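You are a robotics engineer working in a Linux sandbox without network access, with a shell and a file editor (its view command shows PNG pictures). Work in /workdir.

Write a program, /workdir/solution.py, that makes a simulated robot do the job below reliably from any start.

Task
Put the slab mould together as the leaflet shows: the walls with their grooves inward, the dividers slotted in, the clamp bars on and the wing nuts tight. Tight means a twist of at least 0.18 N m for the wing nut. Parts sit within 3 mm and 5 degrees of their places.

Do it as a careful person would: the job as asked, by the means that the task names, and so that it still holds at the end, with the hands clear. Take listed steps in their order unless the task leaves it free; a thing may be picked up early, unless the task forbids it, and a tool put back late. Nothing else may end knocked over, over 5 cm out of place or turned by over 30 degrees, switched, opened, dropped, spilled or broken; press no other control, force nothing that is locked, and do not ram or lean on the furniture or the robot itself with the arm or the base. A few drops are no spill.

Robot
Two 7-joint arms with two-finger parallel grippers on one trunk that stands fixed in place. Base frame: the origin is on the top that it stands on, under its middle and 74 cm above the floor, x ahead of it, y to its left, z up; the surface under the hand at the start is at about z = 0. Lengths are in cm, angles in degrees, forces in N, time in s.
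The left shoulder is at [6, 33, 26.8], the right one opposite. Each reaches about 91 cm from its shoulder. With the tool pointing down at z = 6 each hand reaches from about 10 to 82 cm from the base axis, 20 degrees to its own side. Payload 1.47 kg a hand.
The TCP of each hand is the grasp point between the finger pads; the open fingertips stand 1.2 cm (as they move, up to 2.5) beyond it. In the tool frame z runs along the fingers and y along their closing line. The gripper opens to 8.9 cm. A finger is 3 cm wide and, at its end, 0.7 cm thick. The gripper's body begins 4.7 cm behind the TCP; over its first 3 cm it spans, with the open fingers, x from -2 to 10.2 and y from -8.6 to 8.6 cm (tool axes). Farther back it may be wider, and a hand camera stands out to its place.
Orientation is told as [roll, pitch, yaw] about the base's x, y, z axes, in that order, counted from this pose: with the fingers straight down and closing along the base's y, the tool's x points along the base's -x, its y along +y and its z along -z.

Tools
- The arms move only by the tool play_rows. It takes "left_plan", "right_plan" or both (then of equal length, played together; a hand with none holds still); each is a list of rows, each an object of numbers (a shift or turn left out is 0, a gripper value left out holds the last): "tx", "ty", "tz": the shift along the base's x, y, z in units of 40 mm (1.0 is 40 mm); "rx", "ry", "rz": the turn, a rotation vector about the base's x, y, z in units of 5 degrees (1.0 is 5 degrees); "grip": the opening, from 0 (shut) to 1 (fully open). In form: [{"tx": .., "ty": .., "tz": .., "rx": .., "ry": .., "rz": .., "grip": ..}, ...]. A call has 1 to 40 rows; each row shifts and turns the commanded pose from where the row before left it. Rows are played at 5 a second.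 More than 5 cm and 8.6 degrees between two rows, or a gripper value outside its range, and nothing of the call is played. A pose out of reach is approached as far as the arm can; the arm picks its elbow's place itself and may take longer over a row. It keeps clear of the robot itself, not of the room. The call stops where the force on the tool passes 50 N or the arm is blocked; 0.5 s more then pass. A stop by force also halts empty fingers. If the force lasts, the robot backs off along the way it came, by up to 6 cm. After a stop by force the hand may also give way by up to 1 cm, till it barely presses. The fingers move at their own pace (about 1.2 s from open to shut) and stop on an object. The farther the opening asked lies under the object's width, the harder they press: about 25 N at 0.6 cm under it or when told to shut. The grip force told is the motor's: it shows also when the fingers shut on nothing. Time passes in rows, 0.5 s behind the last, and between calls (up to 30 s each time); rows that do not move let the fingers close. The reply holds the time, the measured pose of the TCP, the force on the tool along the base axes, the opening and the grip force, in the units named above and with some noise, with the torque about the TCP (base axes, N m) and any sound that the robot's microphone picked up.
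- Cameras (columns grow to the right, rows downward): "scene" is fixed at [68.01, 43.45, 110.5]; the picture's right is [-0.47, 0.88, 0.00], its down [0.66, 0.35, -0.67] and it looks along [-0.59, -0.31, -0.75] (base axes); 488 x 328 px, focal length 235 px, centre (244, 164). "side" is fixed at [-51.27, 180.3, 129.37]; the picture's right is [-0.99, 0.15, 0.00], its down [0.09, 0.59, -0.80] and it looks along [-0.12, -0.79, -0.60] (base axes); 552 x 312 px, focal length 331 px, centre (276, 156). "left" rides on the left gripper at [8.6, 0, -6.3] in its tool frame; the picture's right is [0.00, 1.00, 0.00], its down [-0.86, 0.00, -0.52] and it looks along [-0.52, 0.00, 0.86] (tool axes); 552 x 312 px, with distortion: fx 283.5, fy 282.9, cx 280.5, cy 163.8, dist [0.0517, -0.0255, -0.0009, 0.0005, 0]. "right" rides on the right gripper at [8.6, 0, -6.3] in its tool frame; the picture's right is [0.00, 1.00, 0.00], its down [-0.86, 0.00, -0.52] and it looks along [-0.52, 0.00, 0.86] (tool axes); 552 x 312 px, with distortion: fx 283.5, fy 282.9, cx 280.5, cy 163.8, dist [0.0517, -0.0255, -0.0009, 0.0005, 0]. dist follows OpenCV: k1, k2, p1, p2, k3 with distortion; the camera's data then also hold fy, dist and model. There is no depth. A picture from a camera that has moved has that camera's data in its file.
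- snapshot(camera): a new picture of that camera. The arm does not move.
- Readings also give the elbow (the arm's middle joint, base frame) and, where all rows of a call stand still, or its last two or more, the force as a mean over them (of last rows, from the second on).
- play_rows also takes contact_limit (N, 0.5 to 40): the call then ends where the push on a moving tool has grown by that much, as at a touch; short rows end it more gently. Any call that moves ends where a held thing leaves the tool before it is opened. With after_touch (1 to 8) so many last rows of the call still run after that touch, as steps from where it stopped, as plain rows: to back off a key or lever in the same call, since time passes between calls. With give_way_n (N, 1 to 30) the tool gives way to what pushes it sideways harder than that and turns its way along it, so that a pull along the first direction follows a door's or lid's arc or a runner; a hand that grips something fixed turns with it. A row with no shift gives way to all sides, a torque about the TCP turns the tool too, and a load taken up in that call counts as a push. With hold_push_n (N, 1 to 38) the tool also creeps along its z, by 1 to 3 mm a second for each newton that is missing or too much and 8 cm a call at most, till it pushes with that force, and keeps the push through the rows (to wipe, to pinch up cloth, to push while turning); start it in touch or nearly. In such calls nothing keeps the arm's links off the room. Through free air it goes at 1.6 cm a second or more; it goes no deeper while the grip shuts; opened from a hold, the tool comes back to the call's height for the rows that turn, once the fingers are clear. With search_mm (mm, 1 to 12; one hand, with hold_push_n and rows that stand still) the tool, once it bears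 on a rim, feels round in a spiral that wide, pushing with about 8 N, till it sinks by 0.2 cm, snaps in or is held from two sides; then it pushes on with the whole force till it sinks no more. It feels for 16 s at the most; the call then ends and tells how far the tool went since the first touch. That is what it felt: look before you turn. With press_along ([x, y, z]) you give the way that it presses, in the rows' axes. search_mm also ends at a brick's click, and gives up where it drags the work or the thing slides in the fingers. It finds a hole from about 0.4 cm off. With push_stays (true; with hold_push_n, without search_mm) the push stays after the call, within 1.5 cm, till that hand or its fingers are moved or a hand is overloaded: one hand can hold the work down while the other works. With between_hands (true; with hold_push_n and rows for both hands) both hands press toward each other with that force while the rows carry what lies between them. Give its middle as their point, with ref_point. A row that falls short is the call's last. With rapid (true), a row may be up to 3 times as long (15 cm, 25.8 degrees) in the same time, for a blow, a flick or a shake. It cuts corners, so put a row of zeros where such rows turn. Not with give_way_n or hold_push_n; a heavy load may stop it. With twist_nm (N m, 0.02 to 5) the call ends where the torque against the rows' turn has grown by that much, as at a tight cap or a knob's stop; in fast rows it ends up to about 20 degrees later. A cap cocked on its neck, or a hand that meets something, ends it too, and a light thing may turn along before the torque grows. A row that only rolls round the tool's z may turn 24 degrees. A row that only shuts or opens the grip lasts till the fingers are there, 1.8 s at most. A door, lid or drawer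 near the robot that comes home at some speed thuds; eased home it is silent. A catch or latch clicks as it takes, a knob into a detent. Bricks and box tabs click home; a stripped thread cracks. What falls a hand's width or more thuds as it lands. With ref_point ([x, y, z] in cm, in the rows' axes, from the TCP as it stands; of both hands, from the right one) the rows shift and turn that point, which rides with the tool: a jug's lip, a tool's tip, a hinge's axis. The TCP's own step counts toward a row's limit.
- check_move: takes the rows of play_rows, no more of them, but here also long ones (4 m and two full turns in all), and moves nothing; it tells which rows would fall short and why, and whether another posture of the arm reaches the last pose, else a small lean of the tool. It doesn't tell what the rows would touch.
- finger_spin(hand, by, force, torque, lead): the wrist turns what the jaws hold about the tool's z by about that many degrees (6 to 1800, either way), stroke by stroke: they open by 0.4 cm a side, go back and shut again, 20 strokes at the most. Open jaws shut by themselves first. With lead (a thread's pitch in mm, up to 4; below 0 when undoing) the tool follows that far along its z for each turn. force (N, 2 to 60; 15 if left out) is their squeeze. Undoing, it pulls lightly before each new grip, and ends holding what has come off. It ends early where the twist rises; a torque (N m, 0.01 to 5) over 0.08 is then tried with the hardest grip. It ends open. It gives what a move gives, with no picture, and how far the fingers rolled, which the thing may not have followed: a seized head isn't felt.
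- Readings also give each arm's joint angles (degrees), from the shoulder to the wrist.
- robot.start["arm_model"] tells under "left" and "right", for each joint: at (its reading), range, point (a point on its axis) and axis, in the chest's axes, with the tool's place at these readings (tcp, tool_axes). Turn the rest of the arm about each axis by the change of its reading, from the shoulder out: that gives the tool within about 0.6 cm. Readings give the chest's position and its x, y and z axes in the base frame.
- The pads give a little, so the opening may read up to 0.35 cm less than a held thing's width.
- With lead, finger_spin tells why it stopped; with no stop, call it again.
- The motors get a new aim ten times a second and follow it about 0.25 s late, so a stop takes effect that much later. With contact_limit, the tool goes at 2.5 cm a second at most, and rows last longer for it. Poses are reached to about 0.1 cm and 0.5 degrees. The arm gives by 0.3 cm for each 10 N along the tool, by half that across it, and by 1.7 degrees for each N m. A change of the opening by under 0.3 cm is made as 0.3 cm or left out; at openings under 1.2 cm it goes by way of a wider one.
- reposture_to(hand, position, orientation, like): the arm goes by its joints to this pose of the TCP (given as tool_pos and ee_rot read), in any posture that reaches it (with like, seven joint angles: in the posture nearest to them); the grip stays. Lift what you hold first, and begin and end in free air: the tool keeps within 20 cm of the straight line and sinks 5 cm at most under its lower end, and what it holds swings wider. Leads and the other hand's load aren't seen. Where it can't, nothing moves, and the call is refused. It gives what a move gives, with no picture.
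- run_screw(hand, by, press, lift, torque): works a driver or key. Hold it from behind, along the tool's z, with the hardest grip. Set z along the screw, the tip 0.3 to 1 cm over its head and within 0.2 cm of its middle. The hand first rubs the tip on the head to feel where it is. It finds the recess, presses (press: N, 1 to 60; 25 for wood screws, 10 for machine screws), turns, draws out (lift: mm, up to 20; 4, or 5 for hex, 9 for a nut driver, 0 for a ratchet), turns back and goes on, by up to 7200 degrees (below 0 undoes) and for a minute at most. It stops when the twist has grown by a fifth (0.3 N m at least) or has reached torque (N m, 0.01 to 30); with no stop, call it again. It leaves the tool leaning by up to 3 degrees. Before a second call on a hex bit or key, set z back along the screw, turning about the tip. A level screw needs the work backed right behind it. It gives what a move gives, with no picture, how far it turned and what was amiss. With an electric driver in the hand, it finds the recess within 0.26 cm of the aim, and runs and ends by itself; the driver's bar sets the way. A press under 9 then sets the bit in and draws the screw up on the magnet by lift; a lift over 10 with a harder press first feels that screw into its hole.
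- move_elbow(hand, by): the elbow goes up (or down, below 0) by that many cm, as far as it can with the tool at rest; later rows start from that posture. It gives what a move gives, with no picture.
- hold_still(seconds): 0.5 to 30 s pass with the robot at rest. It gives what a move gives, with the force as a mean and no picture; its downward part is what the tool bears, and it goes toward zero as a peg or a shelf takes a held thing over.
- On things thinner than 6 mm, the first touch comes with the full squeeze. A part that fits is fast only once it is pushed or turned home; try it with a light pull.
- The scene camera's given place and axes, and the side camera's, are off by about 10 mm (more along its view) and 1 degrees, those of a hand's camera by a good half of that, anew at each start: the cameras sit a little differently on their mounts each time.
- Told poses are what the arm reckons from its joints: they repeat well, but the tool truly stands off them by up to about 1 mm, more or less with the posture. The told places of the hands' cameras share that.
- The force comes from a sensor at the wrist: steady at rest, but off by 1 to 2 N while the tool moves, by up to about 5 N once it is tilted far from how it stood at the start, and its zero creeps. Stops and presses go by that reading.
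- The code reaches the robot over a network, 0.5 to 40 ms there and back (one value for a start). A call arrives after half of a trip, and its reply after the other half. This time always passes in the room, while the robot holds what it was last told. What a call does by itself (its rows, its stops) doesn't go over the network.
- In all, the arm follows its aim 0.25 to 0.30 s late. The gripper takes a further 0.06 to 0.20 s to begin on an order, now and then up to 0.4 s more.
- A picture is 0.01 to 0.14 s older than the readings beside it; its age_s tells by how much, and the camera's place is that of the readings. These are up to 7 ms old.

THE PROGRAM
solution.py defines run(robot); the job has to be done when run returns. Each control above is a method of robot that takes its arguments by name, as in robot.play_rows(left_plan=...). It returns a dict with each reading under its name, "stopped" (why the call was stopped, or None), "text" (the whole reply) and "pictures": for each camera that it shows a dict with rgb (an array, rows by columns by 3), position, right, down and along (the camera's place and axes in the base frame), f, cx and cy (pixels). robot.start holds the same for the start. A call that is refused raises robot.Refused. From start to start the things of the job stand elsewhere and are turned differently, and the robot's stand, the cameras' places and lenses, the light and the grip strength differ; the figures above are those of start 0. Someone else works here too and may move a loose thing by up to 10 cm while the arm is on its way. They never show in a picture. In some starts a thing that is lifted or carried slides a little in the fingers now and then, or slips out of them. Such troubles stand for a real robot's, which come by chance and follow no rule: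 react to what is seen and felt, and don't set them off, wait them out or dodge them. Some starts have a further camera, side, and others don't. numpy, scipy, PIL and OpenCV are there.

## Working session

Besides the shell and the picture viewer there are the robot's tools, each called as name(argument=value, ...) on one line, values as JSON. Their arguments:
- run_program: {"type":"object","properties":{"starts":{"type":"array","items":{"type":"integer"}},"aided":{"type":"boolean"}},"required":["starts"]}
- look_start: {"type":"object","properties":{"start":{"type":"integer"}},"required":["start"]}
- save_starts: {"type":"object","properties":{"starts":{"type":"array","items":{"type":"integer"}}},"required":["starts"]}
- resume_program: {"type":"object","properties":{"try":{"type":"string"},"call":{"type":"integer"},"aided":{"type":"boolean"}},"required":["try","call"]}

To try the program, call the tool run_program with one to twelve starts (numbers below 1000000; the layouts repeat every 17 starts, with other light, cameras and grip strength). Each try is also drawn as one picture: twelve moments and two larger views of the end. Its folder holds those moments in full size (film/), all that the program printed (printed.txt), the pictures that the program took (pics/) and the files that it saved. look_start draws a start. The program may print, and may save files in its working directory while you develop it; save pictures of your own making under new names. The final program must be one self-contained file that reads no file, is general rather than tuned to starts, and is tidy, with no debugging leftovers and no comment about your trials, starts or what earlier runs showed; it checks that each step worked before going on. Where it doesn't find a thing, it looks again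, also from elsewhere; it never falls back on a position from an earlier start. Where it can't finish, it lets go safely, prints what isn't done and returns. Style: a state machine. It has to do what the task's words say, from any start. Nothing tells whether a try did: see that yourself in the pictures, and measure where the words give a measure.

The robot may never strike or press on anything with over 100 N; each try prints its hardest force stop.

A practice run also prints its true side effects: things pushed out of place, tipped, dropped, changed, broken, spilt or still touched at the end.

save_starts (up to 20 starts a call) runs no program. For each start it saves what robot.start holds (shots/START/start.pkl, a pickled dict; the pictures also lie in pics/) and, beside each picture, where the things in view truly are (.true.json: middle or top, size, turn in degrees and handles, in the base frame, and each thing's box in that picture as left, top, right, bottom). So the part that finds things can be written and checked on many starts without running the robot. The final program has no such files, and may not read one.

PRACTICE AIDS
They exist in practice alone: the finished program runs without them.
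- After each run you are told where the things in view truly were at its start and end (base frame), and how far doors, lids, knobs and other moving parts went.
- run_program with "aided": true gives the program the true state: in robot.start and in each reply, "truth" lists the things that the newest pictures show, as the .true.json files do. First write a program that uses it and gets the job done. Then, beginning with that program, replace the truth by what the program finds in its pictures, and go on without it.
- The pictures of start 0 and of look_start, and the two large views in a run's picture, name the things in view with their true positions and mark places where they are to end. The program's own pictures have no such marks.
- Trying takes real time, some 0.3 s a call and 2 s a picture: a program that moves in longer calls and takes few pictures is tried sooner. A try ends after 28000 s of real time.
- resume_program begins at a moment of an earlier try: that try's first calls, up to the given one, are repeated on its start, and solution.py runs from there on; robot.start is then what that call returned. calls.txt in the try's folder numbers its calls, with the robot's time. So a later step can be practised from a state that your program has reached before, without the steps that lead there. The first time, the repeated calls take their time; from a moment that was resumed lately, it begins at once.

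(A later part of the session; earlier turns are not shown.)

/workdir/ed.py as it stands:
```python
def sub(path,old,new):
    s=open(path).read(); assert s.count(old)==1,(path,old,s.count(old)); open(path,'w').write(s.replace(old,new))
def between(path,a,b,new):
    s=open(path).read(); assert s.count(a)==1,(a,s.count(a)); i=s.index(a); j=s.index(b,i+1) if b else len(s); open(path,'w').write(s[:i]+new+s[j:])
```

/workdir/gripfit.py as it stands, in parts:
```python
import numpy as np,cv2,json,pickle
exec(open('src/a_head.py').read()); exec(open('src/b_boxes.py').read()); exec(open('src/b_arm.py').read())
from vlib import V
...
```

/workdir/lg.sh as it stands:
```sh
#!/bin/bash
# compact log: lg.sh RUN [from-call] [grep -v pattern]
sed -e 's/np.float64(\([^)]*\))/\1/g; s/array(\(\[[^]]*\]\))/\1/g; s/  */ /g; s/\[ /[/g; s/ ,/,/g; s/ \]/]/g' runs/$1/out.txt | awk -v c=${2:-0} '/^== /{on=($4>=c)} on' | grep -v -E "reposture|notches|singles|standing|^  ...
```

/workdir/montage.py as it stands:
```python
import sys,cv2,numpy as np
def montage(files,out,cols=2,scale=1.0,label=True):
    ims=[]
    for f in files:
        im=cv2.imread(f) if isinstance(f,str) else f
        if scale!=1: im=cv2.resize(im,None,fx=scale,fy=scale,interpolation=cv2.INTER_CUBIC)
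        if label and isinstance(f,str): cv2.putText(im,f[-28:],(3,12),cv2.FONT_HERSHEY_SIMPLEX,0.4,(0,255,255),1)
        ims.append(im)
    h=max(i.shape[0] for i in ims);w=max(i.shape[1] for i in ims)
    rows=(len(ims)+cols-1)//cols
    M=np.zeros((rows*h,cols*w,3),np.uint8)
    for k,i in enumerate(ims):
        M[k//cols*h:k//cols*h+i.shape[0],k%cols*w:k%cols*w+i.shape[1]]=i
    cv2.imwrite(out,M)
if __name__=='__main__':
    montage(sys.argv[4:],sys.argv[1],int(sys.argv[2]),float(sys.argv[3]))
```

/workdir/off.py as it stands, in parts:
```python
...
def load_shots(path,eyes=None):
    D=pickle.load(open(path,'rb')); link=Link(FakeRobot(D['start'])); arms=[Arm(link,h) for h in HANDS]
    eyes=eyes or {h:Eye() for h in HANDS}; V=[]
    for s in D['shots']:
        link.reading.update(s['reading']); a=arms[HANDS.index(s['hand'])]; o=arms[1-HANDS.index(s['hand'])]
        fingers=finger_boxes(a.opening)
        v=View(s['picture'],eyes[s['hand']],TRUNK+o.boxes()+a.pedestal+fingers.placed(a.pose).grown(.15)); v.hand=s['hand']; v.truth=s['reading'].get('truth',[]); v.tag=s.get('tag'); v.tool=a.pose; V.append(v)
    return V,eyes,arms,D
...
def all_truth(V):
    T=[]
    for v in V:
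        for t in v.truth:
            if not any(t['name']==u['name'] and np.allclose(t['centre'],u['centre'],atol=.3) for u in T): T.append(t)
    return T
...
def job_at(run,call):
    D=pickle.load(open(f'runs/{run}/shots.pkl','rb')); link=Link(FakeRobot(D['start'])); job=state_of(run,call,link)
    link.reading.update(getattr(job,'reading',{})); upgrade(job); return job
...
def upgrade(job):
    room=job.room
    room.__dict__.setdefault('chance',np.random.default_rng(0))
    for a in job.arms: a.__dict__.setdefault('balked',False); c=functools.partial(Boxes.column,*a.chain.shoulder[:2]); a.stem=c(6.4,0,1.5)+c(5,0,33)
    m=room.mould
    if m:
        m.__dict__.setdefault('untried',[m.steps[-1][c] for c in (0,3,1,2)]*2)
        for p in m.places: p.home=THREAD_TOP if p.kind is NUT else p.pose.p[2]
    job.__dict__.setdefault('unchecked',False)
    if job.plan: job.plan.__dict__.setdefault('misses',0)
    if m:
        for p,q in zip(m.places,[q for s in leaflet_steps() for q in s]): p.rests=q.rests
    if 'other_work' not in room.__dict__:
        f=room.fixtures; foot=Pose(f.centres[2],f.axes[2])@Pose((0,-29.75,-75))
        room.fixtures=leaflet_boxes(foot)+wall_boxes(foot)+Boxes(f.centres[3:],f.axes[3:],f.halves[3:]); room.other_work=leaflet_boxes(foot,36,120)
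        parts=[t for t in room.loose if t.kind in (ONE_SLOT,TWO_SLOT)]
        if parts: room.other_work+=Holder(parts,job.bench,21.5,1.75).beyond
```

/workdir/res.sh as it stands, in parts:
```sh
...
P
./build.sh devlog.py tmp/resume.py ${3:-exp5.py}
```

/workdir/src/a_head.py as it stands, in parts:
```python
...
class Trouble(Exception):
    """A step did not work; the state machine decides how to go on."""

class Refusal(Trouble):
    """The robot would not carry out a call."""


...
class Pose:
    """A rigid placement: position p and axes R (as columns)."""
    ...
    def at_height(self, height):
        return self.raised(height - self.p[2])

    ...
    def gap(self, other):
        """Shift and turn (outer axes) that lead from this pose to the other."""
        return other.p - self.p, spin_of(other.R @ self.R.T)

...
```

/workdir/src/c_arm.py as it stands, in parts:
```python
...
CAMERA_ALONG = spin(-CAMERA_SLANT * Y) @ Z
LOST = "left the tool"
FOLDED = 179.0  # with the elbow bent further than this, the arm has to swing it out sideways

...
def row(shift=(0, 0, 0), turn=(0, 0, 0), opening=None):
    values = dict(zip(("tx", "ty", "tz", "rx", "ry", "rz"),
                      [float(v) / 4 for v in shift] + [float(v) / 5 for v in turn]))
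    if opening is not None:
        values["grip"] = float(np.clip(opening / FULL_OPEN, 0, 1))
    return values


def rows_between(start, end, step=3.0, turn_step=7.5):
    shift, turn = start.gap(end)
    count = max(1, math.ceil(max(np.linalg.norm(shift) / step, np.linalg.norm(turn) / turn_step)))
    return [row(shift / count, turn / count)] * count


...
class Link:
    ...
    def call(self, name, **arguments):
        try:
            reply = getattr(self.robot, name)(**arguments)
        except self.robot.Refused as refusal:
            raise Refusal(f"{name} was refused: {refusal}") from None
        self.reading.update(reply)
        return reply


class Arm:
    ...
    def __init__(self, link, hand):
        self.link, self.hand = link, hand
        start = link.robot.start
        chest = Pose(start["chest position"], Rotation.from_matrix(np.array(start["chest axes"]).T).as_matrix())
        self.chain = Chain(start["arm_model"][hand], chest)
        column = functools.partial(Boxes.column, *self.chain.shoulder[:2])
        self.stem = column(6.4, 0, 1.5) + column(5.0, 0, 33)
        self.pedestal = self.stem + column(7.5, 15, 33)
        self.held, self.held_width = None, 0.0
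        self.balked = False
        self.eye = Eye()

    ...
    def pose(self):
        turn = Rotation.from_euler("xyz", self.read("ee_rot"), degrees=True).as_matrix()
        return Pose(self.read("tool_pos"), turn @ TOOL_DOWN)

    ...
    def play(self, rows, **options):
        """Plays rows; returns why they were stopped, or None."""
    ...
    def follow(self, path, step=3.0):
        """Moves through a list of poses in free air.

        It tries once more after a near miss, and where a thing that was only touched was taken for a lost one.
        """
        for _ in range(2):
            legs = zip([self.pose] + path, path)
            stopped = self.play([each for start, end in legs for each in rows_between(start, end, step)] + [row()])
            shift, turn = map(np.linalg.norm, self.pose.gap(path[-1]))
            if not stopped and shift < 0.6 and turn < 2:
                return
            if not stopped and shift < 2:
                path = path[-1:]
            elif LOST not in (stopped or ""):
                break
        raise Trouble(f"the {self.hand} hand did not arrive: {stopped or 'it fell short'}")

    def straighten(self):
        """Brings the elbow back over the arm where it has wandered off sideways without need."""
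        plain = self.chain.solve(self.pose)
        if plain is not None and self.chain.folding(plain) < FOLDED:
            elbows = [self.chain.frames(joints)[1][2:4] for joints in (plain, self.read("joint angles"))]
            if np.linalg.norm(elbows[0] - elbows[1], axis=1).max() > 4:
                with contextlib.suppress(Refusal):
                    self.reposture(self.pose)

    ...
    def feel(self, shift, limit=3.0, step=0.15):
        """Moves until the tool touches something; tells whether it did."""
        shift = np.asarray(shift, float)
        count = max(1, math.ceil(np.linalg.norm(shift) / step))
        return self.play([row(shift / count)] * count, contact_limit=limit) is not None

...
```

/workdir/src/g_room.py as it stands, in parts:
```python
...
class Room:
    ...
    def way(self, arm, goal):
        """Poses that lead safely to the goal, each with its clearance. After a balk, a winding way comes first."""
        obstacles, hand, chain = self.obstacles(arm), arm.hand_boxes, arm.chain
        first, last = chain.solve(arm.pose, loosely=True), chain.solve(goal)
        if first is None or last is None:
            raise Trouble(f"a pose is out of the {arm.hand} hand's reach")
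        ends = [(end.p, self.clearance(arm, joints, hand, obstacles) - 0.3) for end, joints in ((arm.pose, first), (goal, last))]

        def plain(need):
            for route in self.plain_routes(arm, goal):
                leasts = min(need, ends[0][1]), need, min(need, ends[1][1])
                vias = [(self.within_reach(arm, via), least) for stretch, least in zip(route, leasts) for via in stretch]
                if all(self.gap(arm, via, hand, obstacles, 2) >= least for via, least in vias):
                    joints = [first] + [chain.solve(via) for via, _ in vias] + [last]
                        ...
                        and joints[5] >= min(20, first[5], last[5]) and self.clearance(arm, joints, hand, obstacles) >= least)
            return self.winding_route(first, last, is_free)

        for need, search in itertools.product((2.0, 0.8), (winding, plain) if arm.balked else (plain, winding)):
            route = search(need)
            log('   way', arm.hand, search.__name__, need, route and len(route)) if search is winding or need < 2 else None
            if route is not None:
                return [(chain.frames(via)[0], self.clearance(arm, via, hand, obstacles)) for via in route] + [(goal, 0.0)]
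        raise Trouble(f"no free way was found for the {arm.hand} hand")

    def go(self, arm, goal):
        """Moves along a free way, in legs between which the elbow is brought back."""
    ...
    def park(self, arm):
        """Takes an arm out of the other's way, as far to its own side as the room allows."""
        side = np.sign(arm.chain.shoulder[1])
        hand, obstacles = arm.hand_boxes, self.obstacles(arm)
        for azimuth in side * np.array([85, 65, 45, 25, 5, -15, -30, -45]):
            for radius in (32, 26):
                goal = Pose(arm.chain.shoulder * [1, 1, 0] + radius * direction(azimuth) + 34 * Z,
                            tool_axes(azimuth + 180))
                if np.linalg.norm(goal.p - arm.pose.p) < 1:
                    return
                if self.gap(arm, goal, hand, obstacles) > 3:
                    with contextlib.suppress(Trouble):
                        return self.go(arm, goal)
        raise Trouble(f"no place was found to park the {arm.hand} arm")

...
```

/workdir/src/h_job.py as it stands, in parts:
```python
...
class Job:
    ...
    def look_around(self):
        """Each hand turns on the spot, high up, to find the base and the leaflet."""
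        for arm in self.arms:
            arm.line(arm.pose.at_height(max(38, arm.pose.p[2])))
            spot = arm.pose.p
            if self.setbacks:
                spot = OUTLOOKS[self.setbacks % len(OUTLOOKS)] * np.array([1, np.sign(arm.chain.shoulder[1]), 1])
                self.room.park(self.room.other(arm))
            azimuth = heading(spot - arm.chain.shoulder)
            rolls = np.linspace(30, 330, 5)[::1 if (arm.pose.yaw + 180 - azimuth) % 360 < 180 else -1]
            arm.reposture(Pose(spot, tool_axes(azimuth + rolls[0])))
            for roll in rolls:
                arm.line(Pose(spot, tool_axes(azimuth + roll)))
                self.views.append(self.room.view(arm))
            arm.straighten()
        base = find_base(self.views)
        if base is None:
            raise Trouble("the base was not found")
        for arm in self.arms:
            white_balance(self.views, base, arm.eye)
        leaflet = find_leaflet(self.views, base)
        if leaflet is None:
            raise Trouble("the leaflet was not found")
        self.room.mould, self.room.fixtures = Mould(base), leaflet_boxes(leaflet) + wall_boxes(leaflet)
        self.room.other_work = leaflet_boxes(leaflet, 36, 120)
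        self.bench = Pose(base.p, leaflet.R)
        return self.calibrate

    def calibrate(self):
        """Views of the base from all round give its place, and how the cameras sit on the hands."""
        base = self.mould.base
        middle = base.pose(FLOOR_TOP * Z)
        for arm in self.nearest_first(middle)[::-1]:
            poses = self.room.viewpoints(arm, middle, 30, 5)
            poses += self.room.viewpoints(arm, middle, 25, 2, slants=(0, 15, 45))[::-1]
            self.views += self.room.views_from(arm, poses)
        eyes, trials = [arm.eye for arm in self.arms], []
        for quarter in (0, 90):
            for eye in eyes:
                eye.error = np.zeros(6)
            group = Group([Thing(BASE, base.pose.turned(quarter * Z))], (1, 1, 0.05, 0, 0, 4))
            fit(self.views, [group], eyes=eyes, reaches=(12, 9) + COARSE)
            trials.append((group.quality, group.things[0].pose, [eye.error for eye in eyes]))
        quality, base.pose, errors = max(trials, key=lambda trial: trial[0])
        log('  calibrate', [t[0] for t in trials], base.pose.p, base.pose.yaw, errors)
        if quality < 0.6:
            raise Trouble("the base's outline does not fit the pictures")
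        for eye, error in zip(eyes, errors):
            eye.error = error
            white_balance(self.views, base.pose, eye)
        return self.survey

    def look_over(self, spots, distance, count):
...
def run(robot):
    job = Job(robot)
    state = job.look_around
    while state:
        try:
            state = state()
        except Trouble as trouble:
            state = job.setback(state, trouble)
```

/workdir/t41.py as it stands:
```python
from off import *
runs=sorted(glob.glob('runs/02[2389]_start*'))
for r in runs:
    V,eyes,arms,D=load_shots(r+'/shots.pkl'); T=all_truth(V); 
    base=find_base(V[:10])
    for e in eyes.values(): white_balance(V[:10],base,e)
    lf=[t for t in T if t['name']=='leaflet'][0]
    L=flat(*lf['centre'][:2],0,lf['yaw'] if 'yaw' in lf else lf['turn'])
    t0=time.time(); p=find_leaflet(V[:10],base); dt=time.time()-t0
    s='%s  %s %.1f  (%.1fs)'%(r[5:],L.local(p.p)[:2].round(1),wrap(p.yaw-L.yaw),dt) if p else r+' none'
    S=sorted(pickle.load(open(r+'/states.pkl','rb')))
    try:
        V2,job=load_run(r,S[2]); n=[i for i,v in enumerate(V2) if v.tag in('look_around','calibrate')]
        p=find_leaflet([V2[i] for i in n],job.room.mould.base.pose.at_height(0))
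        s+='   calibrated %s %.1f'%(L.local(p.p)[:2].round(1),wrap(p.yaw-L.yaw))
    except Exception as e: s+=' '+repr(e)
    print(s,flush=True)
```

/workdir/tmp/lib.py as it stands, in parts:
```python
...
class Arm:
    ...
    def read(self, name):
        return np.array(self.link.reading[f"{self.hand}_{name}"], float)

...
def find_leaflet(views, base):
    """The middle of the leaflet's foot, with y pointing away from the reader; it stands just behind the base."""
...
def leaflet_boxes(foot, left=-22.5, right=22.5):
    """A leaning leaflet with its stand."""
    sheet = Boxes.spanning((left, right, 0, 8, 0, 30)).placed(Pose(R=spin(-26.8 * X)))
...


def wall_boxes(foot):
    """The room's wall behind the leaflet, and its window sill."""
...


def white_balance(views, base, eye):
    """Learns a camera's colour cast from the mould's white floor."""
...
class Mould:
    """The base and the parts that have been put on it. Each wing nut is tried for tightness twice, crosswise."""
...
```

```bash
cd /workdir && sed -i "s/V2,job=load_run(r,S\[2\])/V2,job=load_run(r[5:],S[2])/; s/02\[2389\]_start/02[89]_start/" t41.py && timeout 560 python t41.py
```

```text
028_start17  [ 1.5 -9.8] 0.0  (1.2s)   calibrated [ 0.8 -9.9] -0.8
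028_start18  [ -0.1 -10.2] -0.5  (1.1s)   calibrated [ -0.7 -10. ] -0.7
028_start19  [  0.8 -10.1] 0.5  (1.2s)   calibrated [ 0.2 -9.8] -1.5
028_start20  [ 0.9 -9.8] 0.0  (1.1s)   calibrated [  0.9 -10.1] -0.3
028_start21  [  0.6 -10.4] 0.0  (1.1s)   calibrated [  0.6 -10. ] -0.4
028_start22  [ -0.3 -10. ] 0.0  (1.2s)   calibrated [  0.2 -10. ] -0.5
028_start23  [ 0.6 -9.7] -1.0  (1.1s)   calibrated [ 0.1 -9.8] -0.7
028_start24  [ 0.2 -9.9] -0.5  (1.1s)   calibrated [ 1.1 -9.8] -0.2
028_start25  [  0.4 -10.3] -0.5  (1.1s)   calibrated [  0.6 -10. ] 0.1
028_start28  [ 0.2 -9.4] 0.0  (1.2s)   calibrated [ 0.8 -9.8] 0.2
028_start30  [  0.2 -10.1] -0.5  (1.2s)   calibrated [-0.7 -9.8] 0.1
028_start33  [ 0.5 -8.5] 3.0  (1.2s)   calibrated [-1.  -9.5] -0.8
029_start35  [ 0.5 -9.8] 1.0  (1.1s)   calibrated [ 1.  -9.8] 0.6
029_start38  [ -0.6 -10. ] 0.0  (1.0s)   calibrated [  1.1 -10. ] -0.3
029_start39  [ -0.3 -10.3] -1.5  (0.9s)   calibrated [  0.8 -10.1] -0.7
029_start42  [-0.5 -9.8] 1.0  (0.9s)   calibrated [ -0.3 -10. ] 0.1
029_start43  [-0.2 -9.7] 0.0  (0.9s)   calibrated [-0.6 -9.8] -1.3
029_start44  [ -1.1 -10.3] -2.0  (0.9s)   calibrated [  0.6 -10.1] -0.7
029_start45  [-0.3 -9.9] -0.0  (0.9s)   calibrated [  0.5 -10.2] 0.2
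029_start46  [ 0.4 -9.8] -0.0  (0.9s)   calibrated [ 0.5 -9.7] -0.3
029_start47  [  0.1 -10.2] 1.0  (1.0s)   calibrated [-0.7 -9.8] 0.1
029_start48  [  1.3 -10.2] -0.0  (0.8s)   calibrated [  1.  -10.2] -0.1
029_start49  [  0.8 -10. ] 0.0  (0.9s)   calibrated [ 0.4 -9.9] -1.1
029_start50  [ -1.  -10.2] 0.0  (0.9s)   calibrated [  0.6 -10. ] 0.6
```

```bash
cd /workdir && cat > e1.py <<'E'
from ed import *
sub('src/a_head.py','''class Refusal(Trouble):
    """The robot would not carry out a call."""
''','''class NoWay(Trouble):
    """A hand cannot get to a pose, or the robot would not carry out a call."""
''')
sub('src/c_arm.py','raise Refusal(f','raise NoWay(f')
sub('src/c_arm.py','contextlib.suppress(Refusal)','contextlib.suppress(NoWay)')
sub('src/c_arm.py','''            raise Trouble(f"a pose is out of the''','''            raise NoWay(f"a pose is out of the''')
sub('src/c_arm.py','''LOST = "left the tool"
''','''LOST, BUMPED = "left the tool", "force"
''')
sub('src/c_arm.py','''        self.balked = False
''','''        self.balked = self.wary = False
''')
between('src/c_arm.py','''        """Moves through a list of poses in free air.''','    def straighten','''        """Moves through a list of poses in free air; an arm that has once met something there goes by feel.

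        It tries once more after a near miss, and where a thing that was only touched was taken for a lost one.
        """
        for _ in range(2):
            rows = [each for start, end in zip([self.pose] + path, path) for each in rows_between(start, end, step)]
            stopped = self.play(rows + [row()], **({"contact_limit": 15} if self.wary else {})) or ""
            shift, turn = map(np.linalg.norm, self.pose.gap(path[-1]))
            if not stopped and shift < 0.6 and turn < 2:
                return
            if BUMPED in stopped and LOST not in stopped:
                self.wary = True
                raise Trouble(f"the {self.hand} hand met something on its way")
            if not stopped and shift < 2:
                path = path[-1:]
            elif LOST not in stopped:
                break
        raise NoWay(f"the {self.hand} hand did not arrive: {stopped or 'it fell short'}")

''')
sub('src/g_room.py','''            raise Trouble(f"a pose is out''','''            raise NoWay(f"a pose is out''')
sub('src/g_room.py','''raise Trouble(f"no free way''','''raise NoWay(f"no free way''')
sub('src/g_room.py','''                    with contextlib.suppress(Trouble):
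                        return self.go''','''                    with contextlib.suppress(NoWay):
                        return self.go''')
sub('src/g_room.py','''            with contextlib.suppress(Trouble):
                self.go(arm, pose)''','''            with contextlib.suppress(NoWay):
                self.go(arm, pose)''')
between('src/h_job.py','''        leaflet = find_leaflet(self.views, base)''','    def calibrate','''        self.note_surroundings(base)
        self.room.mould = Mould(base)
        return self.calibrate

    def note_surroundings(self, base):
        """The leaflet tells how the bench is laid out, and where the wall behind it is."""
        leaflet = find_leaflet(self.views, base)
        if leaflet is None:
            raise Trouble("the leaflet was not found")
        self.room.fixtures = leaflet_boxes(leaflet) + wall_boxes(leaflet)
        self.room.other_work = leaflet_boxes(leaflet, 36, 120)
        self.bench = Pose(base.p, leaflet.R)

''')
sub('src/h_job.py','''            white_balance(self.views, base.pose, eye)
        return self.survey''','''            white_balance(self.views, base.pose, eye)
        self.note_surroundings(base.pose.at_height(0))
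        return self.survey''')
sub('src/h_job.py','''        except Trouble as trouble:
            state = job.setback''','''        except (Trouble, ValueError, cv2.error) as trouble:
            state = job.setback''')
for f in ('devlog.py','off.py'):
    sub(f,"a.__dict__.setdefault('balked',False);","a.__dict__.setdefault('balked',False); a.__dict__.setdefault('wary',False);")
E
python e1.py && ./build.sh devlog.py stop.py exp5.py; grep -h -o "stopped in row[^|]*" runs/02*/out.txt runs/02*/calls.txt 2>/dev/null| sed 's/[0-9.]\+/N/g; s/left\|right/H/' | sort | uniq -c | sort -rn | cut -c1-330 | head -20; W=220 ./lg.sh 029_start46 | grep -n -B3 -A25 "stray" | head -90
```

```text
    262 stopped in row N (H hand): the force on the tool passed its limit at N N (the readings are from after the stop); the commanded pose is now the measured one
     43 stopped in row N (H hand): the torque grew by the amount asked; the commanded pose is now the measured one
     14 stopped in row N (H hand): the arm was blocked (hand on something outside); the commanded pose is now the measured one
      7 stopped in row N (H hand): the held thing left the tool; the commanded pose is now the measured one
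      2 stopped in row N (H hand): the arm was blocked; the commanded pose is now the measured one
169- short wall [0.017 -0.038 -0.] 0.12
170-== choose call 430 real 819 clock 735.2 shot 52
171-== search_wide call 430 real 819 clock 735.2 shot 52
172: stray 0.44 q 0.05 0.50 gap -0.83 False False [34.484 -37.02 2.751] [0.046 -0.056 -0.997] [1. 0.917 0.771 14.493 4.97 3.891]
173: stray 0.44 q 0.97 0.50 gap -0.87 False False [34.889 -36.464 3.202] [0.056 -0.036 -0.998] [0.94 0.739 0.476 2.807 2.318 3.615]
174: stray 0.42 q 0.10 0.50 gap -5.64 False False [33.391 -41.702 -3.031] [0.1 -0.506 -0.857] [1. 0.989 0.583 14.386 4.549 3.987]
175: stray 0.41 q 0.05 0.50 gap -5.41 False False [33.638 -41.699 -2.904] [0.114 -0.668 -0.736] [1. 1. 0.584 14.736 4.582 3.999]
176: stray 0.41 q 1.00 0.50 gap 0.78 False False [33.569 -29.508 2.953] [0.026 0.005 1.] [0.932 0.331 0.274 2.007 1.652 1.798]
177: stray 0.41 q 1.00 0.50 gap 0.80 False False [33.816 -29.438 2.997] [0.028 0.009 1.] [0.932 0.332 0.274 2.005 1.611 1.765]
178- find two-slot divider [34.795 -11.809 2.] []
179: stray 0.28 q 0.14 0.18 gap -1.65 False False [28.098 -9.448 6.63] [-0.089 -0.8 -0.594] [0.023 0.066 0.021 1.927 0.209 0.379]
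180: stray 0.28 q 0.33 0.17 gap 3.35 False False [20.131 -14.86 13.383] [-0.039 -0.989 -0.146] [0.024 0.025 0.031 1.216 0.284 0.377]
181: stray 0.25 q 0.10 0.10 gap 0.82 False False [16.814 -15.256 9.971] [-0.011 0.852 -0.523] [0.021 0.052 0.032 1.401 0.24 0.455]
182: stray 0.21 q 0.18 0.12 gap 4.11 False False [20.455 -18.438 14.499] [-0.086 -0.887 -0.454] [0.025 0.04 0.042 0.364 0.432 0.356]
183: stray 0.20 q 0.28 0.27 gap 3.16 False False [19.859 -20.64 12.855] [0.014 0.988 -0.155] [0.037 0.033 0.021 2.169 0.189 0.473]
184: stray 0.18 q 0.24 0.36 gap -0.88 False False [29.968 -12.39 5.515] [0.347 -0.859 0.377] [0.078 0.175 0.564 3.37 1.726 0.867]
185- find two-slot divider [10.827 -10.553 2.] []
186: stray 0.37 q 0.41 0.08 gap 4.06 False False [36.593 26.496 5.451] [0.011 -0.98 0.199] [0.032 0.02 0.064 2.661 0.167 0.191]
187: stray 0.36 q 0.25 0.21 gap 4.85 False False [30.947 27.134 6.532] [-0.013 0.997 0.082] [0.019 0.063 0.02 2.786 0.156 0.44]
188: stray 0.36 q 0.23 0.16 gap 4.60 False False [26.358 26.895 6.262] [-0.117 0.983 -0.144] [0.024 0.036 0.034 1.321 0.19 0.273]
189: stray 0.32 q 0.41 0.12 gap 10.58 False False [30.034 17.548 11.727] [0.007 0.861 0.509] [0.017 0.008 0.008 0.221 0.094 0.07]
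190: stray 0.29 q 0.34 0.04 gap 10.66 False False [28.149 17.258 12.241] [-0.057 0.846 0.53] [0.028 0.011 0.018 0.151 0.199 0.098]
191: stray 0.27 q 0.38 0.42 gap -1.79 False False [29.267 -7.836 2.381] [0.207 -0.978 -0.005] [0.398 0.939 1. 10.943 4.131 3.919]
192- find two-slot divider [36.26 16.152 2.] []
193: stray 0.34 q 0.49 0.10 gap -1.47 False False [27.56 24.905 -0.998] [0.005 0.976 0.22] [0.034 0.04 0.019 1.753 0.154 0.367]
194: stray 0.25 q 0.12 0.12 gap 8.70 False False [12.656 27.128 10.508] [-0.038 -0.91 -0.412] [0.034 0.063 0.085 1.657 1.287 0.824]
195: stray 0.21 q 0.15 0.20 gap 2.05 False False [12.454 5.706 12.277] [0.011 0.871 -0.491] [0.065 0.013 0.047 0.536 0.534 0.316]
196: stray 0.19 q 0.02 0.08 gap -1.34 False False [31.384 -5.366 5.066] [-0.073 0.892 -0.447] [1. 0.667 0.976 13.694 5.893 3.602]
197: stray 0.19 q 0.00 0.08 gap -1.06 False False [31.905 -7.55 3.236] [-0.075 -0.995 0.062] [1. 1. 1. 15. 6. 4.]
198: stray 0.14 q 0.00 0.50 gap -3.76 False False [22.312 -16.1 -1.661] [-0.016 0.096 -0.995] [1. 1. 1. 15. 6. 4.]
199- find two-slot divider [12.293 17.408 2.] []
200: stray 0.66 q 0.98 0.61 gap 1.04 False False [33.644 -29.469 2.996] [-0.001 -0.001 1.] [0.017 0.07 0.006 1.841 0.071 0.039]
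201: stray 0.66 q 0.98 0.61 gap 1.04 False False [33.643 -29.466 2.996] [-0.001 0. 1.] [0.016 0.07 0.006 1.843 0.071 0.039]
202: stray 0.42 q 0.00 0.50 gap -6.54 False False [19.451 -10.654 -2.477] [-0.25 -0.01 -0.968] [1. 1. 1. 15. 6. 4.]
203: stray 0.35 q 0.27 0.25 gap 2.44 False False [32.965 -24.704 11.967] [0.006 0.894 0.447] [0.019 0.058 0.091 0.741 0.805 0.319]
204: stray 0.34 q 0.00 0.50 gap -5.75 False False [19.113 -6.095 -3.617] [-0.02 -0.102 -0.995] [1. 1. 1. 15. 6. 4.]
205: stray 0.34 q 0.42 0.14 gap 1.71 False False [32.829 -31.11 6.448] [0.058 -0.363 -0.93] [0.993 0.066 0.009 1.704 0.098 0.095]
206- find two-slot divider [33.329 -39.771 2.] []
207: stray 0.45 q 0.97 0.50 gap 0.66 False True [33.285 -28.921 2.672] [-0.007 -0.084 -0.996] [0.992 0.127 0.086 2.266 1.046 1.062]
208: stray 0.43 q 0.96 0.50 gap 0.65 False True [33.376 -28.913 2.666] [-0.007 -0.082 -0.997] [0.992 0.126 0.085 2.25 1.034 1.066]
209: stray 0.39 q 0.94 0.71 gap -0.04 False True [38.055 -29.688 3.128] [-0.091 0.924 -0.371] [0.495 0.17 0.043 3.515 0.317 0.495]
210: stray 0.36 q 0.40 0.50 gap -8.77 False False [46.3 -56.491 -3.543] [-0.395 0.021 -0.919] [1. 0.494 0.997 13.098 5.962 2.106]
211: stray 0.36 q 0.00 0.50 gap -10.27 False False [49.152 -56.598 -4.887] [-0.415 0.035 -0.909] [1. 1. 1. 15. 6. 4.]
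212: stray 0.35 q 1.00 0.50 gap -6.78 False False [44.642 -56.324 -2.222] [-0.31 0.104 -0.945] [1. 0.502 0.99 13.152 5.821 0.989]
213- find two-slot divider [9.362 -38.515 2.] [([33.285, -28.921, 2.672], [-0.007, -0.084, -0.996])]
214-== choose call 505 real 979 clock 913.6 shot 70
215- plan two-slot divider [33.285 -28.921 2.672] [('right', [3.5, 0., 0.212], [0., 0., 1.], 1.7, None, 0), ('left', [-3.5, -2.292, 2.2], [0., 1., -0.], 0.0, None, 0), ('right', [1.5, -0., 4.188], [0., 0., -1.], 0.8, [0., 0.
216-== hover call 505 real 982 clock 913.6 shot 70
217- refit q 0.91 0.14 [69. 5.] [0.031 -0.364 -0. 0. 0. -0.692] [0.998 0.013 0.03 0. 0. 0.053]
218- TROUBLE the two-slot divider is not where it was
219-== search_near call 513 real 999 clock 943.2 shot 71
220: stray 0.68 q 0.99 0.54 gap 1.00 False False [33.751 -29.527 2.995] [-0.004 -0.034 0.999] [0.022 0.059 0.005 1.559 0.058 0.032]
221: stray 0.68 q 0.99 0.54 gap 1.00 False False [33.621 -29.548 2.996] [-0.004 -0.04 0.999] [0.029 0.059 0.005 1.565 0.059 0.032]
222: stray 0.41 q 0.53 0.20 gap -0.30 False True [44.73 -57.987 0.594] [-0.027 0.945 -0.326] [0.814 0.508 0.225 2.188 0.461 1.019]
223: stray 0.40 q 0.52 0.10 gap 0.35 False True [28.392 -45.695 2.194] [0.014 -0.853 0.522] [0.082 0.027 0.018 0.783 0.208 0.167]
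224: stray 0.38 q 0.52 0.67 gap -2.87 False False [18.997 -58.501 0.699] [0.178 -0.137 -0.974] [0.954 0.477 0.726 13.273 4.304 0.737]
225: stray 0.34 q 0.36 0.33 gap 1.60 False False [34.279 -31.354 8.344] [0.081 -0.301 -0.95] [0.024 0.07 0.007 1.846 0.065 0.077]
226- find two-slot divider [33.285 -28.921 2.] []
227: stray 0.76 q 0.86 0.49 gap 1.02 False False [33.781 -29.546 2.992] [-0.002 -0.043 0.999] [0.01 0.046 0.004 1.211 0.044 0.025]
228: stray 0.58 q 0.64 0.20 gap 0.85 False True [44.898 -61.133 1.677] [0.014 0.937 -0.348] [0.025 0.023 0.012 0.778 0.139 0.178]
229: stray 0.58 q 0.64 0.20 gap 0.85 False True [44.896 -61.124 1.676] [0.014 0.937 -0.348] [0.025 0.023 0.012 0.798 0.14 0.179]
230: stray 0.58 q 0.64 0.21 gap 0.85 False True [44.897 -61.124 1.679] [0.014 0.937 -0.349] [0.025 0.023 0.012 0.784 0.138 0.178]
231: stray 0.37 q 0.17 0.12 gap -0.50 False False [26.691 -53.871 2.639] [0.077 -0.902 0.425] [0.027 0.028 0.056 2.091 0.182 0.261]
232: stray 0.37 q 0.08 0.75 gap 0.66 False True [36.591 -53.073 5.057] [-0.29 -0.085 -0.953] [0.039 0.288 0.034 7.129 0.311 0.336]
233- find two-slot divider [33.285 -28.921 2.] []
234-== choose call 541 real 1063 clock 1003.9 shot 81
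235-== search_wide call 541 real 1063 clock 1003.9 shot 81
236: stray 0.54 q 0.97 0.50 gap -0.13 False True [34.047 -30.509 2.038] [0.025 -0.024 0.999] [0.929 0.318 0.281 1.832 1.624 1.648]
237: stray 0.54 q 0.97 0.50 gap -0.14 False True [34.123 -30.518 2.029] [0.025 -0.026 0.999] [0.927 0.32 0.287 1.837 1.643 1.644]
238: stray 0.54 q 0.97 0.50 gap -0.14 False True [34.193 -30.515 2.026] [0.024 -0.024 0.999] [0.926 0.324 0.287 1.837 1.628 1.65]
239: stray 0.53 q 0.00 0.50 gap -1.42 False False [34.756 -38.973 1.678] [0.135 0.239 -0.962] [1. 1. 1. 15. 6. 4.]
240: stray 0.53 q 0.73 0.50 gap 0.05 False True [33.73 -34.248 2.093] [-0.011 0. -1.] [0.935 0.407 0.545 3.441 3.91 2.721]
241: stray 0.52 q 0.28 0.50 gap -3.06 False False [39.619 -41.811 -0.022] [-0.126 0.009 -0.992] [0.206 0.337 0.417 11.944 3.607 2.685]
242- find two-slot divider [34.795 -11.809 2.] [([34.047, -30.509, 2.038], [0.025, -0.024, 0.999])]
243-== choose call 551 real 1089 clock 1036.8 shot 84
244- plan two-slot divider [34.047 -30.509 2.038] [('left', [1.5, -0., 4.188], [0., 0., -1.], 0.1, [0., 0., 2.6], 180)] [] None
245-== hover call 551 real 1091 clock 1036.8 shot 84
246- refit q 0.08 0.03 [62. 28.] [-0.009 -0.147 0. 0. -0. -2.356] [0.999 0.053 0.03 0. 0. 0.368]
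247- TROUBLE the two-slot divider is not where it was
248-== search_near call 565 real 1118 clock 1084.0 shot 85
249: stray 0.70 q 0.99 0.67 gap 1.03 False False [33.777 -29.431 3.004] [-0.002 0.015 1.] [0.023 0.057 0.005 1.496 0.055 0.03]
250: stray 0.70 q 0.99 0.67 gap 1.03 False False [33.779 -29.43 3.004] [-0.002 0.016 1.] [0.024 0.057 0.005 1.499 0.056 0.03]
251: stray 0.69 q 0.99 0.67 gap 1.03 False False [33.778 -29.43 3.004] [-0.002 0.016 1.] [0.023 0.057 0.005 1.498 0.055 0.03]
252: stray 0.40 q 0.29 0.47 gap 1.34 False False [34.459 -31.804 8.352] [0.083 -0.281 -0.956] [0.017 0.088 0.008 2.335 0.07 0.061]
253: stray 0.38 q 0.24 0.08 gap 2.64 False False [33.268 -31.667 8.535] [0.077 0.986 0.15] [0.027 0.019 0.04 1.518 0.093 0.109]
254: stray 0.38 q 1.00 0.80 gap -2.20 False False [40.794 -1.152 2.642] [-0.324 -0.072 -0.943] [0.988 0.445 0.7 11.822 4.353 0.464]
255- find two-slot divider [34.047 -30.509 2.] []
256: stray 0.77 q 0.92 0.41 gap 1.05 False False [33.749 -29.44 3.01] [-0.001 0.009 1.] [0.012 0.043 0.004 1.126 0.037 0.024]
257: stray 0.57 q 0.55 0.11 gap 0.89 False True [44.939 -61.15 1.744] [0.008 -0.924 0.383] [0.034 0.026 0.009 0.753 0.124 0.18]
258: stray 0.57 q 0.55 0.09 gap 0.90 False True [44.944 -61.155 1.758] [0.008 -0.921 0.39] [0.035 0.028 0.009 0.804 0.123 0.179]
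```

```bash
cd /workdir && W=200 ./lg.sh 029_start46 | sed -n 1,32p; grep "standing" runs/029_start46/out.txt | cut -c1-120; python - <<'E'
exec(open('off.py').read())
job=job_at('029_start46',430); f=job.room.fixtures
print(np.c_[f.centres,f.halves].round(1))
V,eyes,arms,D=load_shots('runs/029_start46/shots.pkl'); 
for t in all_truth(V[:30]): print(t['name'],t['centre'],t.get('size'),t.get('yaw',t.get('turn')))
E
```

```text
== look_around call 0 real 0 clock 0.0 shot 0
== calibrate call 24 real 24 clock 31.4 shot 10
 way left winding 2.0 32
 way left winding 2.0 57
 calibrate [0.26399560922063664, 0.8017497266052179] [30.91 -11.639 -0.084] 91.2142178996642 [[-0.085, -0.485, 0.247, -0.105, -0.105, 0.516], [-0.134, -0.119, 0.148, -0.245, -0.001, 0.051]]
== survey call 82 real 107 clock 145.7 shot 24
 nut? 0.54 q 0.82 [10.406 -4.273 0.9] [10.599 -4.295 0.49] 6
 nut? 0.51 q 0.77 [24.813 27.016 0.9] [24.321 27.326 0.392] 6
 nut? 0.50 q 0.71 [10.152 14.767 0.9] [9.712 15.303 0.519] 3
 nut? 0.48 q 0.69 [8.8 8.078 0.9] [8.749 8.602 0.526] 5
 nut? 0.15 q 0.84 [11.812 -6.099 0.9] [10.576 -4.278 0.472] 6
 nut? 0.13 q 0.76 [11.06 8.21 0.9] [8.668 8.573 0.473] 6
 eyes [[-0.117, -0.505, 0.26, -0.137, -0.057, 0.484], [-0.149, -0.091, 0.13, -0.23, 0.033, 0.017]] [0.81, 0.98, 0.97, 0.94, 0.99, 1.0, 0.99, 0.97, 0.94] base [30.909 -11.639 -0.076] 91.23507025957575
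 found long wall [35.959 9.927 3.206] 180.0
 found long wall [35.982 4.901 3.208] 180.0
 found short wall [35.995 19.934 3.205] 180.0
 found short wall [35.983 14.965 3.201] 180.0
 found one-slot divider [34.401 -36.836 3.017] 3.3
 found one-slot divider [34.028 -33.151 2.997] 3.3
 found clamp bar [31.471 -41.837 1.412] 3.3
 found clamp bar [27.039 -49.718 1.619] 17.0
 found wing nut [10.599 -4.295 0.49] 96.1
 found wing nut [24.321 27.326 0.392] -147.4
 found wing nut [9.712 15.303 0.519] -152.5
 found wing nut [8.749 8.602 0.526] 159.2
== make_room call 116 real 303 clock 232.3 shot 32
 slide [0. 0. 0.]
== choose call 116 real 332 clock 232.3 shot 32
 plan long wall [35.959 9.927 3.206] [('right', [1.6, -0., 4.825], [0., 0., -1.], 0.4, [0., -8.8, 2.], 0)] [] None
== hover call 116 real 338 clock 232.3 shot 32
 refit q 1.00 0.97 [196. 36.] [0.056 -0.006 0.06 0. 0. -0.146] [0.007 0.002 0.013 0. 0. 0.021]
 relocated [35.904 9.933 3.266] [-0.056 0.006 0.06] [-0. -0. -0.146]
  standing long wall 0.65 0.76 [35.988  9.922  0.718] -0.1
  standing long wall 0.59 0.76 [35.996  4.883  0.711] -0.1
  standing short wall 0.74 0.87 [36.017 19.93   0.722] -0.1
  standing short wall 0.68 0.90 [35.993 14.967  0.717] -0.1
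  standing one-slot divider 0.68 0.99 [ 34.381 -36.837   0.793] 3.3
  standing one-slot divider 0.53 0.99 [ 34.04  -33.15    0.778] 3.3
  standing one-slot divider 0.47 0.95 [ 33.984 -29.455   0.753] 3.3
  standing clamp bar 0.68 0.96 [ 31.474 -41.832   0.79 ] 3.2
  standing clamp bar 0.30 0.93 [ 27.023 -49.722   0.985] 16.9
[[ 59.4 -15.5  11.6  22.5   4.   15. ]
 [ 65.  -15.8  13.5  22.5   4.   13.5]
 [ 77.8 -16.5  75.  200.   11.2  75. ]
 [ 63.3 -15.7  33.  200.    5.8   4. ]
 [ 33.   12.4   0.3  14.   10.    0.4]
 [ 41.5   9.9   1.3   0.8   1.2   0.6]
 [ 30.5   9.9   1.3   0.8   1.2   0.6]
 [ 41.5   4.9   1.3   0.8   1.2   0.6]
 [ 30.5   4.9   1.3   0.8   1.2   0.6]
 [ 41.5  19.9   1.3   0.8   1.2   0.6]
 [ 30.5  19.9   1.2   0.8   1.2   0.6]
 [ 41.5  15.    1.3   0.8   1.2   0.6]
 [ 30.5  15.    1.2   0.8   1.2   0.6]
 [ 31.6 -42.3   0.3  14.   10.8   0.4]
 [ 28.9 -37.2   1.4   0.8   0.8   0.6]
 [ 39.9 -36.5   1.4   0.8   0.8   0.6]
 [ 28.5 -33.5   1.4   0.8   0.8   0.6]
 [ 39.5 -32.8   1.3   0.8   0.8   0.6]]
slab mould base [30.9, -11.6, 4.7] [24.4, 24.8, 9.4] -89.0
long wall [35.9, 10.0, 3.3] [21.6, 1.2, 5.0] -180.0
short wall [35.9, 20.0, 3.3] [17.1, 1.2, 5.0] -180.0
one-slot divider [34.0, -33.1, 3.0] [17.1, 0.4, 4.4] -177.0
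clamp bar [31.6, -41.8, 1.4] [24.4, 2.2, 1.2] -177.0
long wall [35.9, 5.0, 3.3] [21.6, 1.2, 5.0] -180.0
short wall [35.9, 15.0, 3.3] [17.1, 1.2, 5.0] -180.0
one-slot divider [34.3, -36.8, 3.0] [17.1, 0.4, 4.4] -177.0
clamp bar [27.1, -49.7, 1.6] [24.4, 2.2, 1.2] -163.0
two-slot divider [33.8, -29.4, 3.0] [17.5, 0.4, 4.4] -177.0
soap blackberry [41.9, -54.8, 1.4] [2.1, 2.1, 2.1] -87.0
soap blackberry [42.2, -59.7, 1.4] [2.1, 2.1, 2.1] -87.0
green cake slice [32.8, -57.9, 3.1] [5.2, 6.0, 5.4] 93.0
big soap raspberry [42.5, -64.7, 1.4] [2.1, 2.1, 2.1] -87.0
parts holder [31.4, -38.6, 1.0] [21.5, 28.0, 2.0] -87.0
cake parts tray [32.9, -62.8, 0.6] [21.5, 29.0, 1.1] -87.0
wing nut [9.6, 15.4, 0.6] [3.5, 1.7, 2.1] -155.0
wing nut [24.2, 27.3, 0.6] [3.5, 1.7, 2.1] -147.0
wing nut [8.7, 8.6, 0.6] [3.5, 1.7, 2.1] 160.0
wing nut [10.5, -4.3, 0.6] [3.5, 1.7, 2.1] 92.0
leaflet [58.9, -15.1, 13.3] [42.0, 19.3, 26.5] -93.0
parts holder [32.9, 12.5, 1.0] [20.0, 28.0, 2.0] -90.0
green cake slice [23.7, -68.3, 3.1] [5.2, 6.0, 5.4] -87.0
pink cake slice [23.1, -58.5, 3.1] [5.2, 6.0, 5.4] 93.0
pink cake slice [33.3, -67.7, 3.1] [5.2, 6.0, 5.4] -87.0
```

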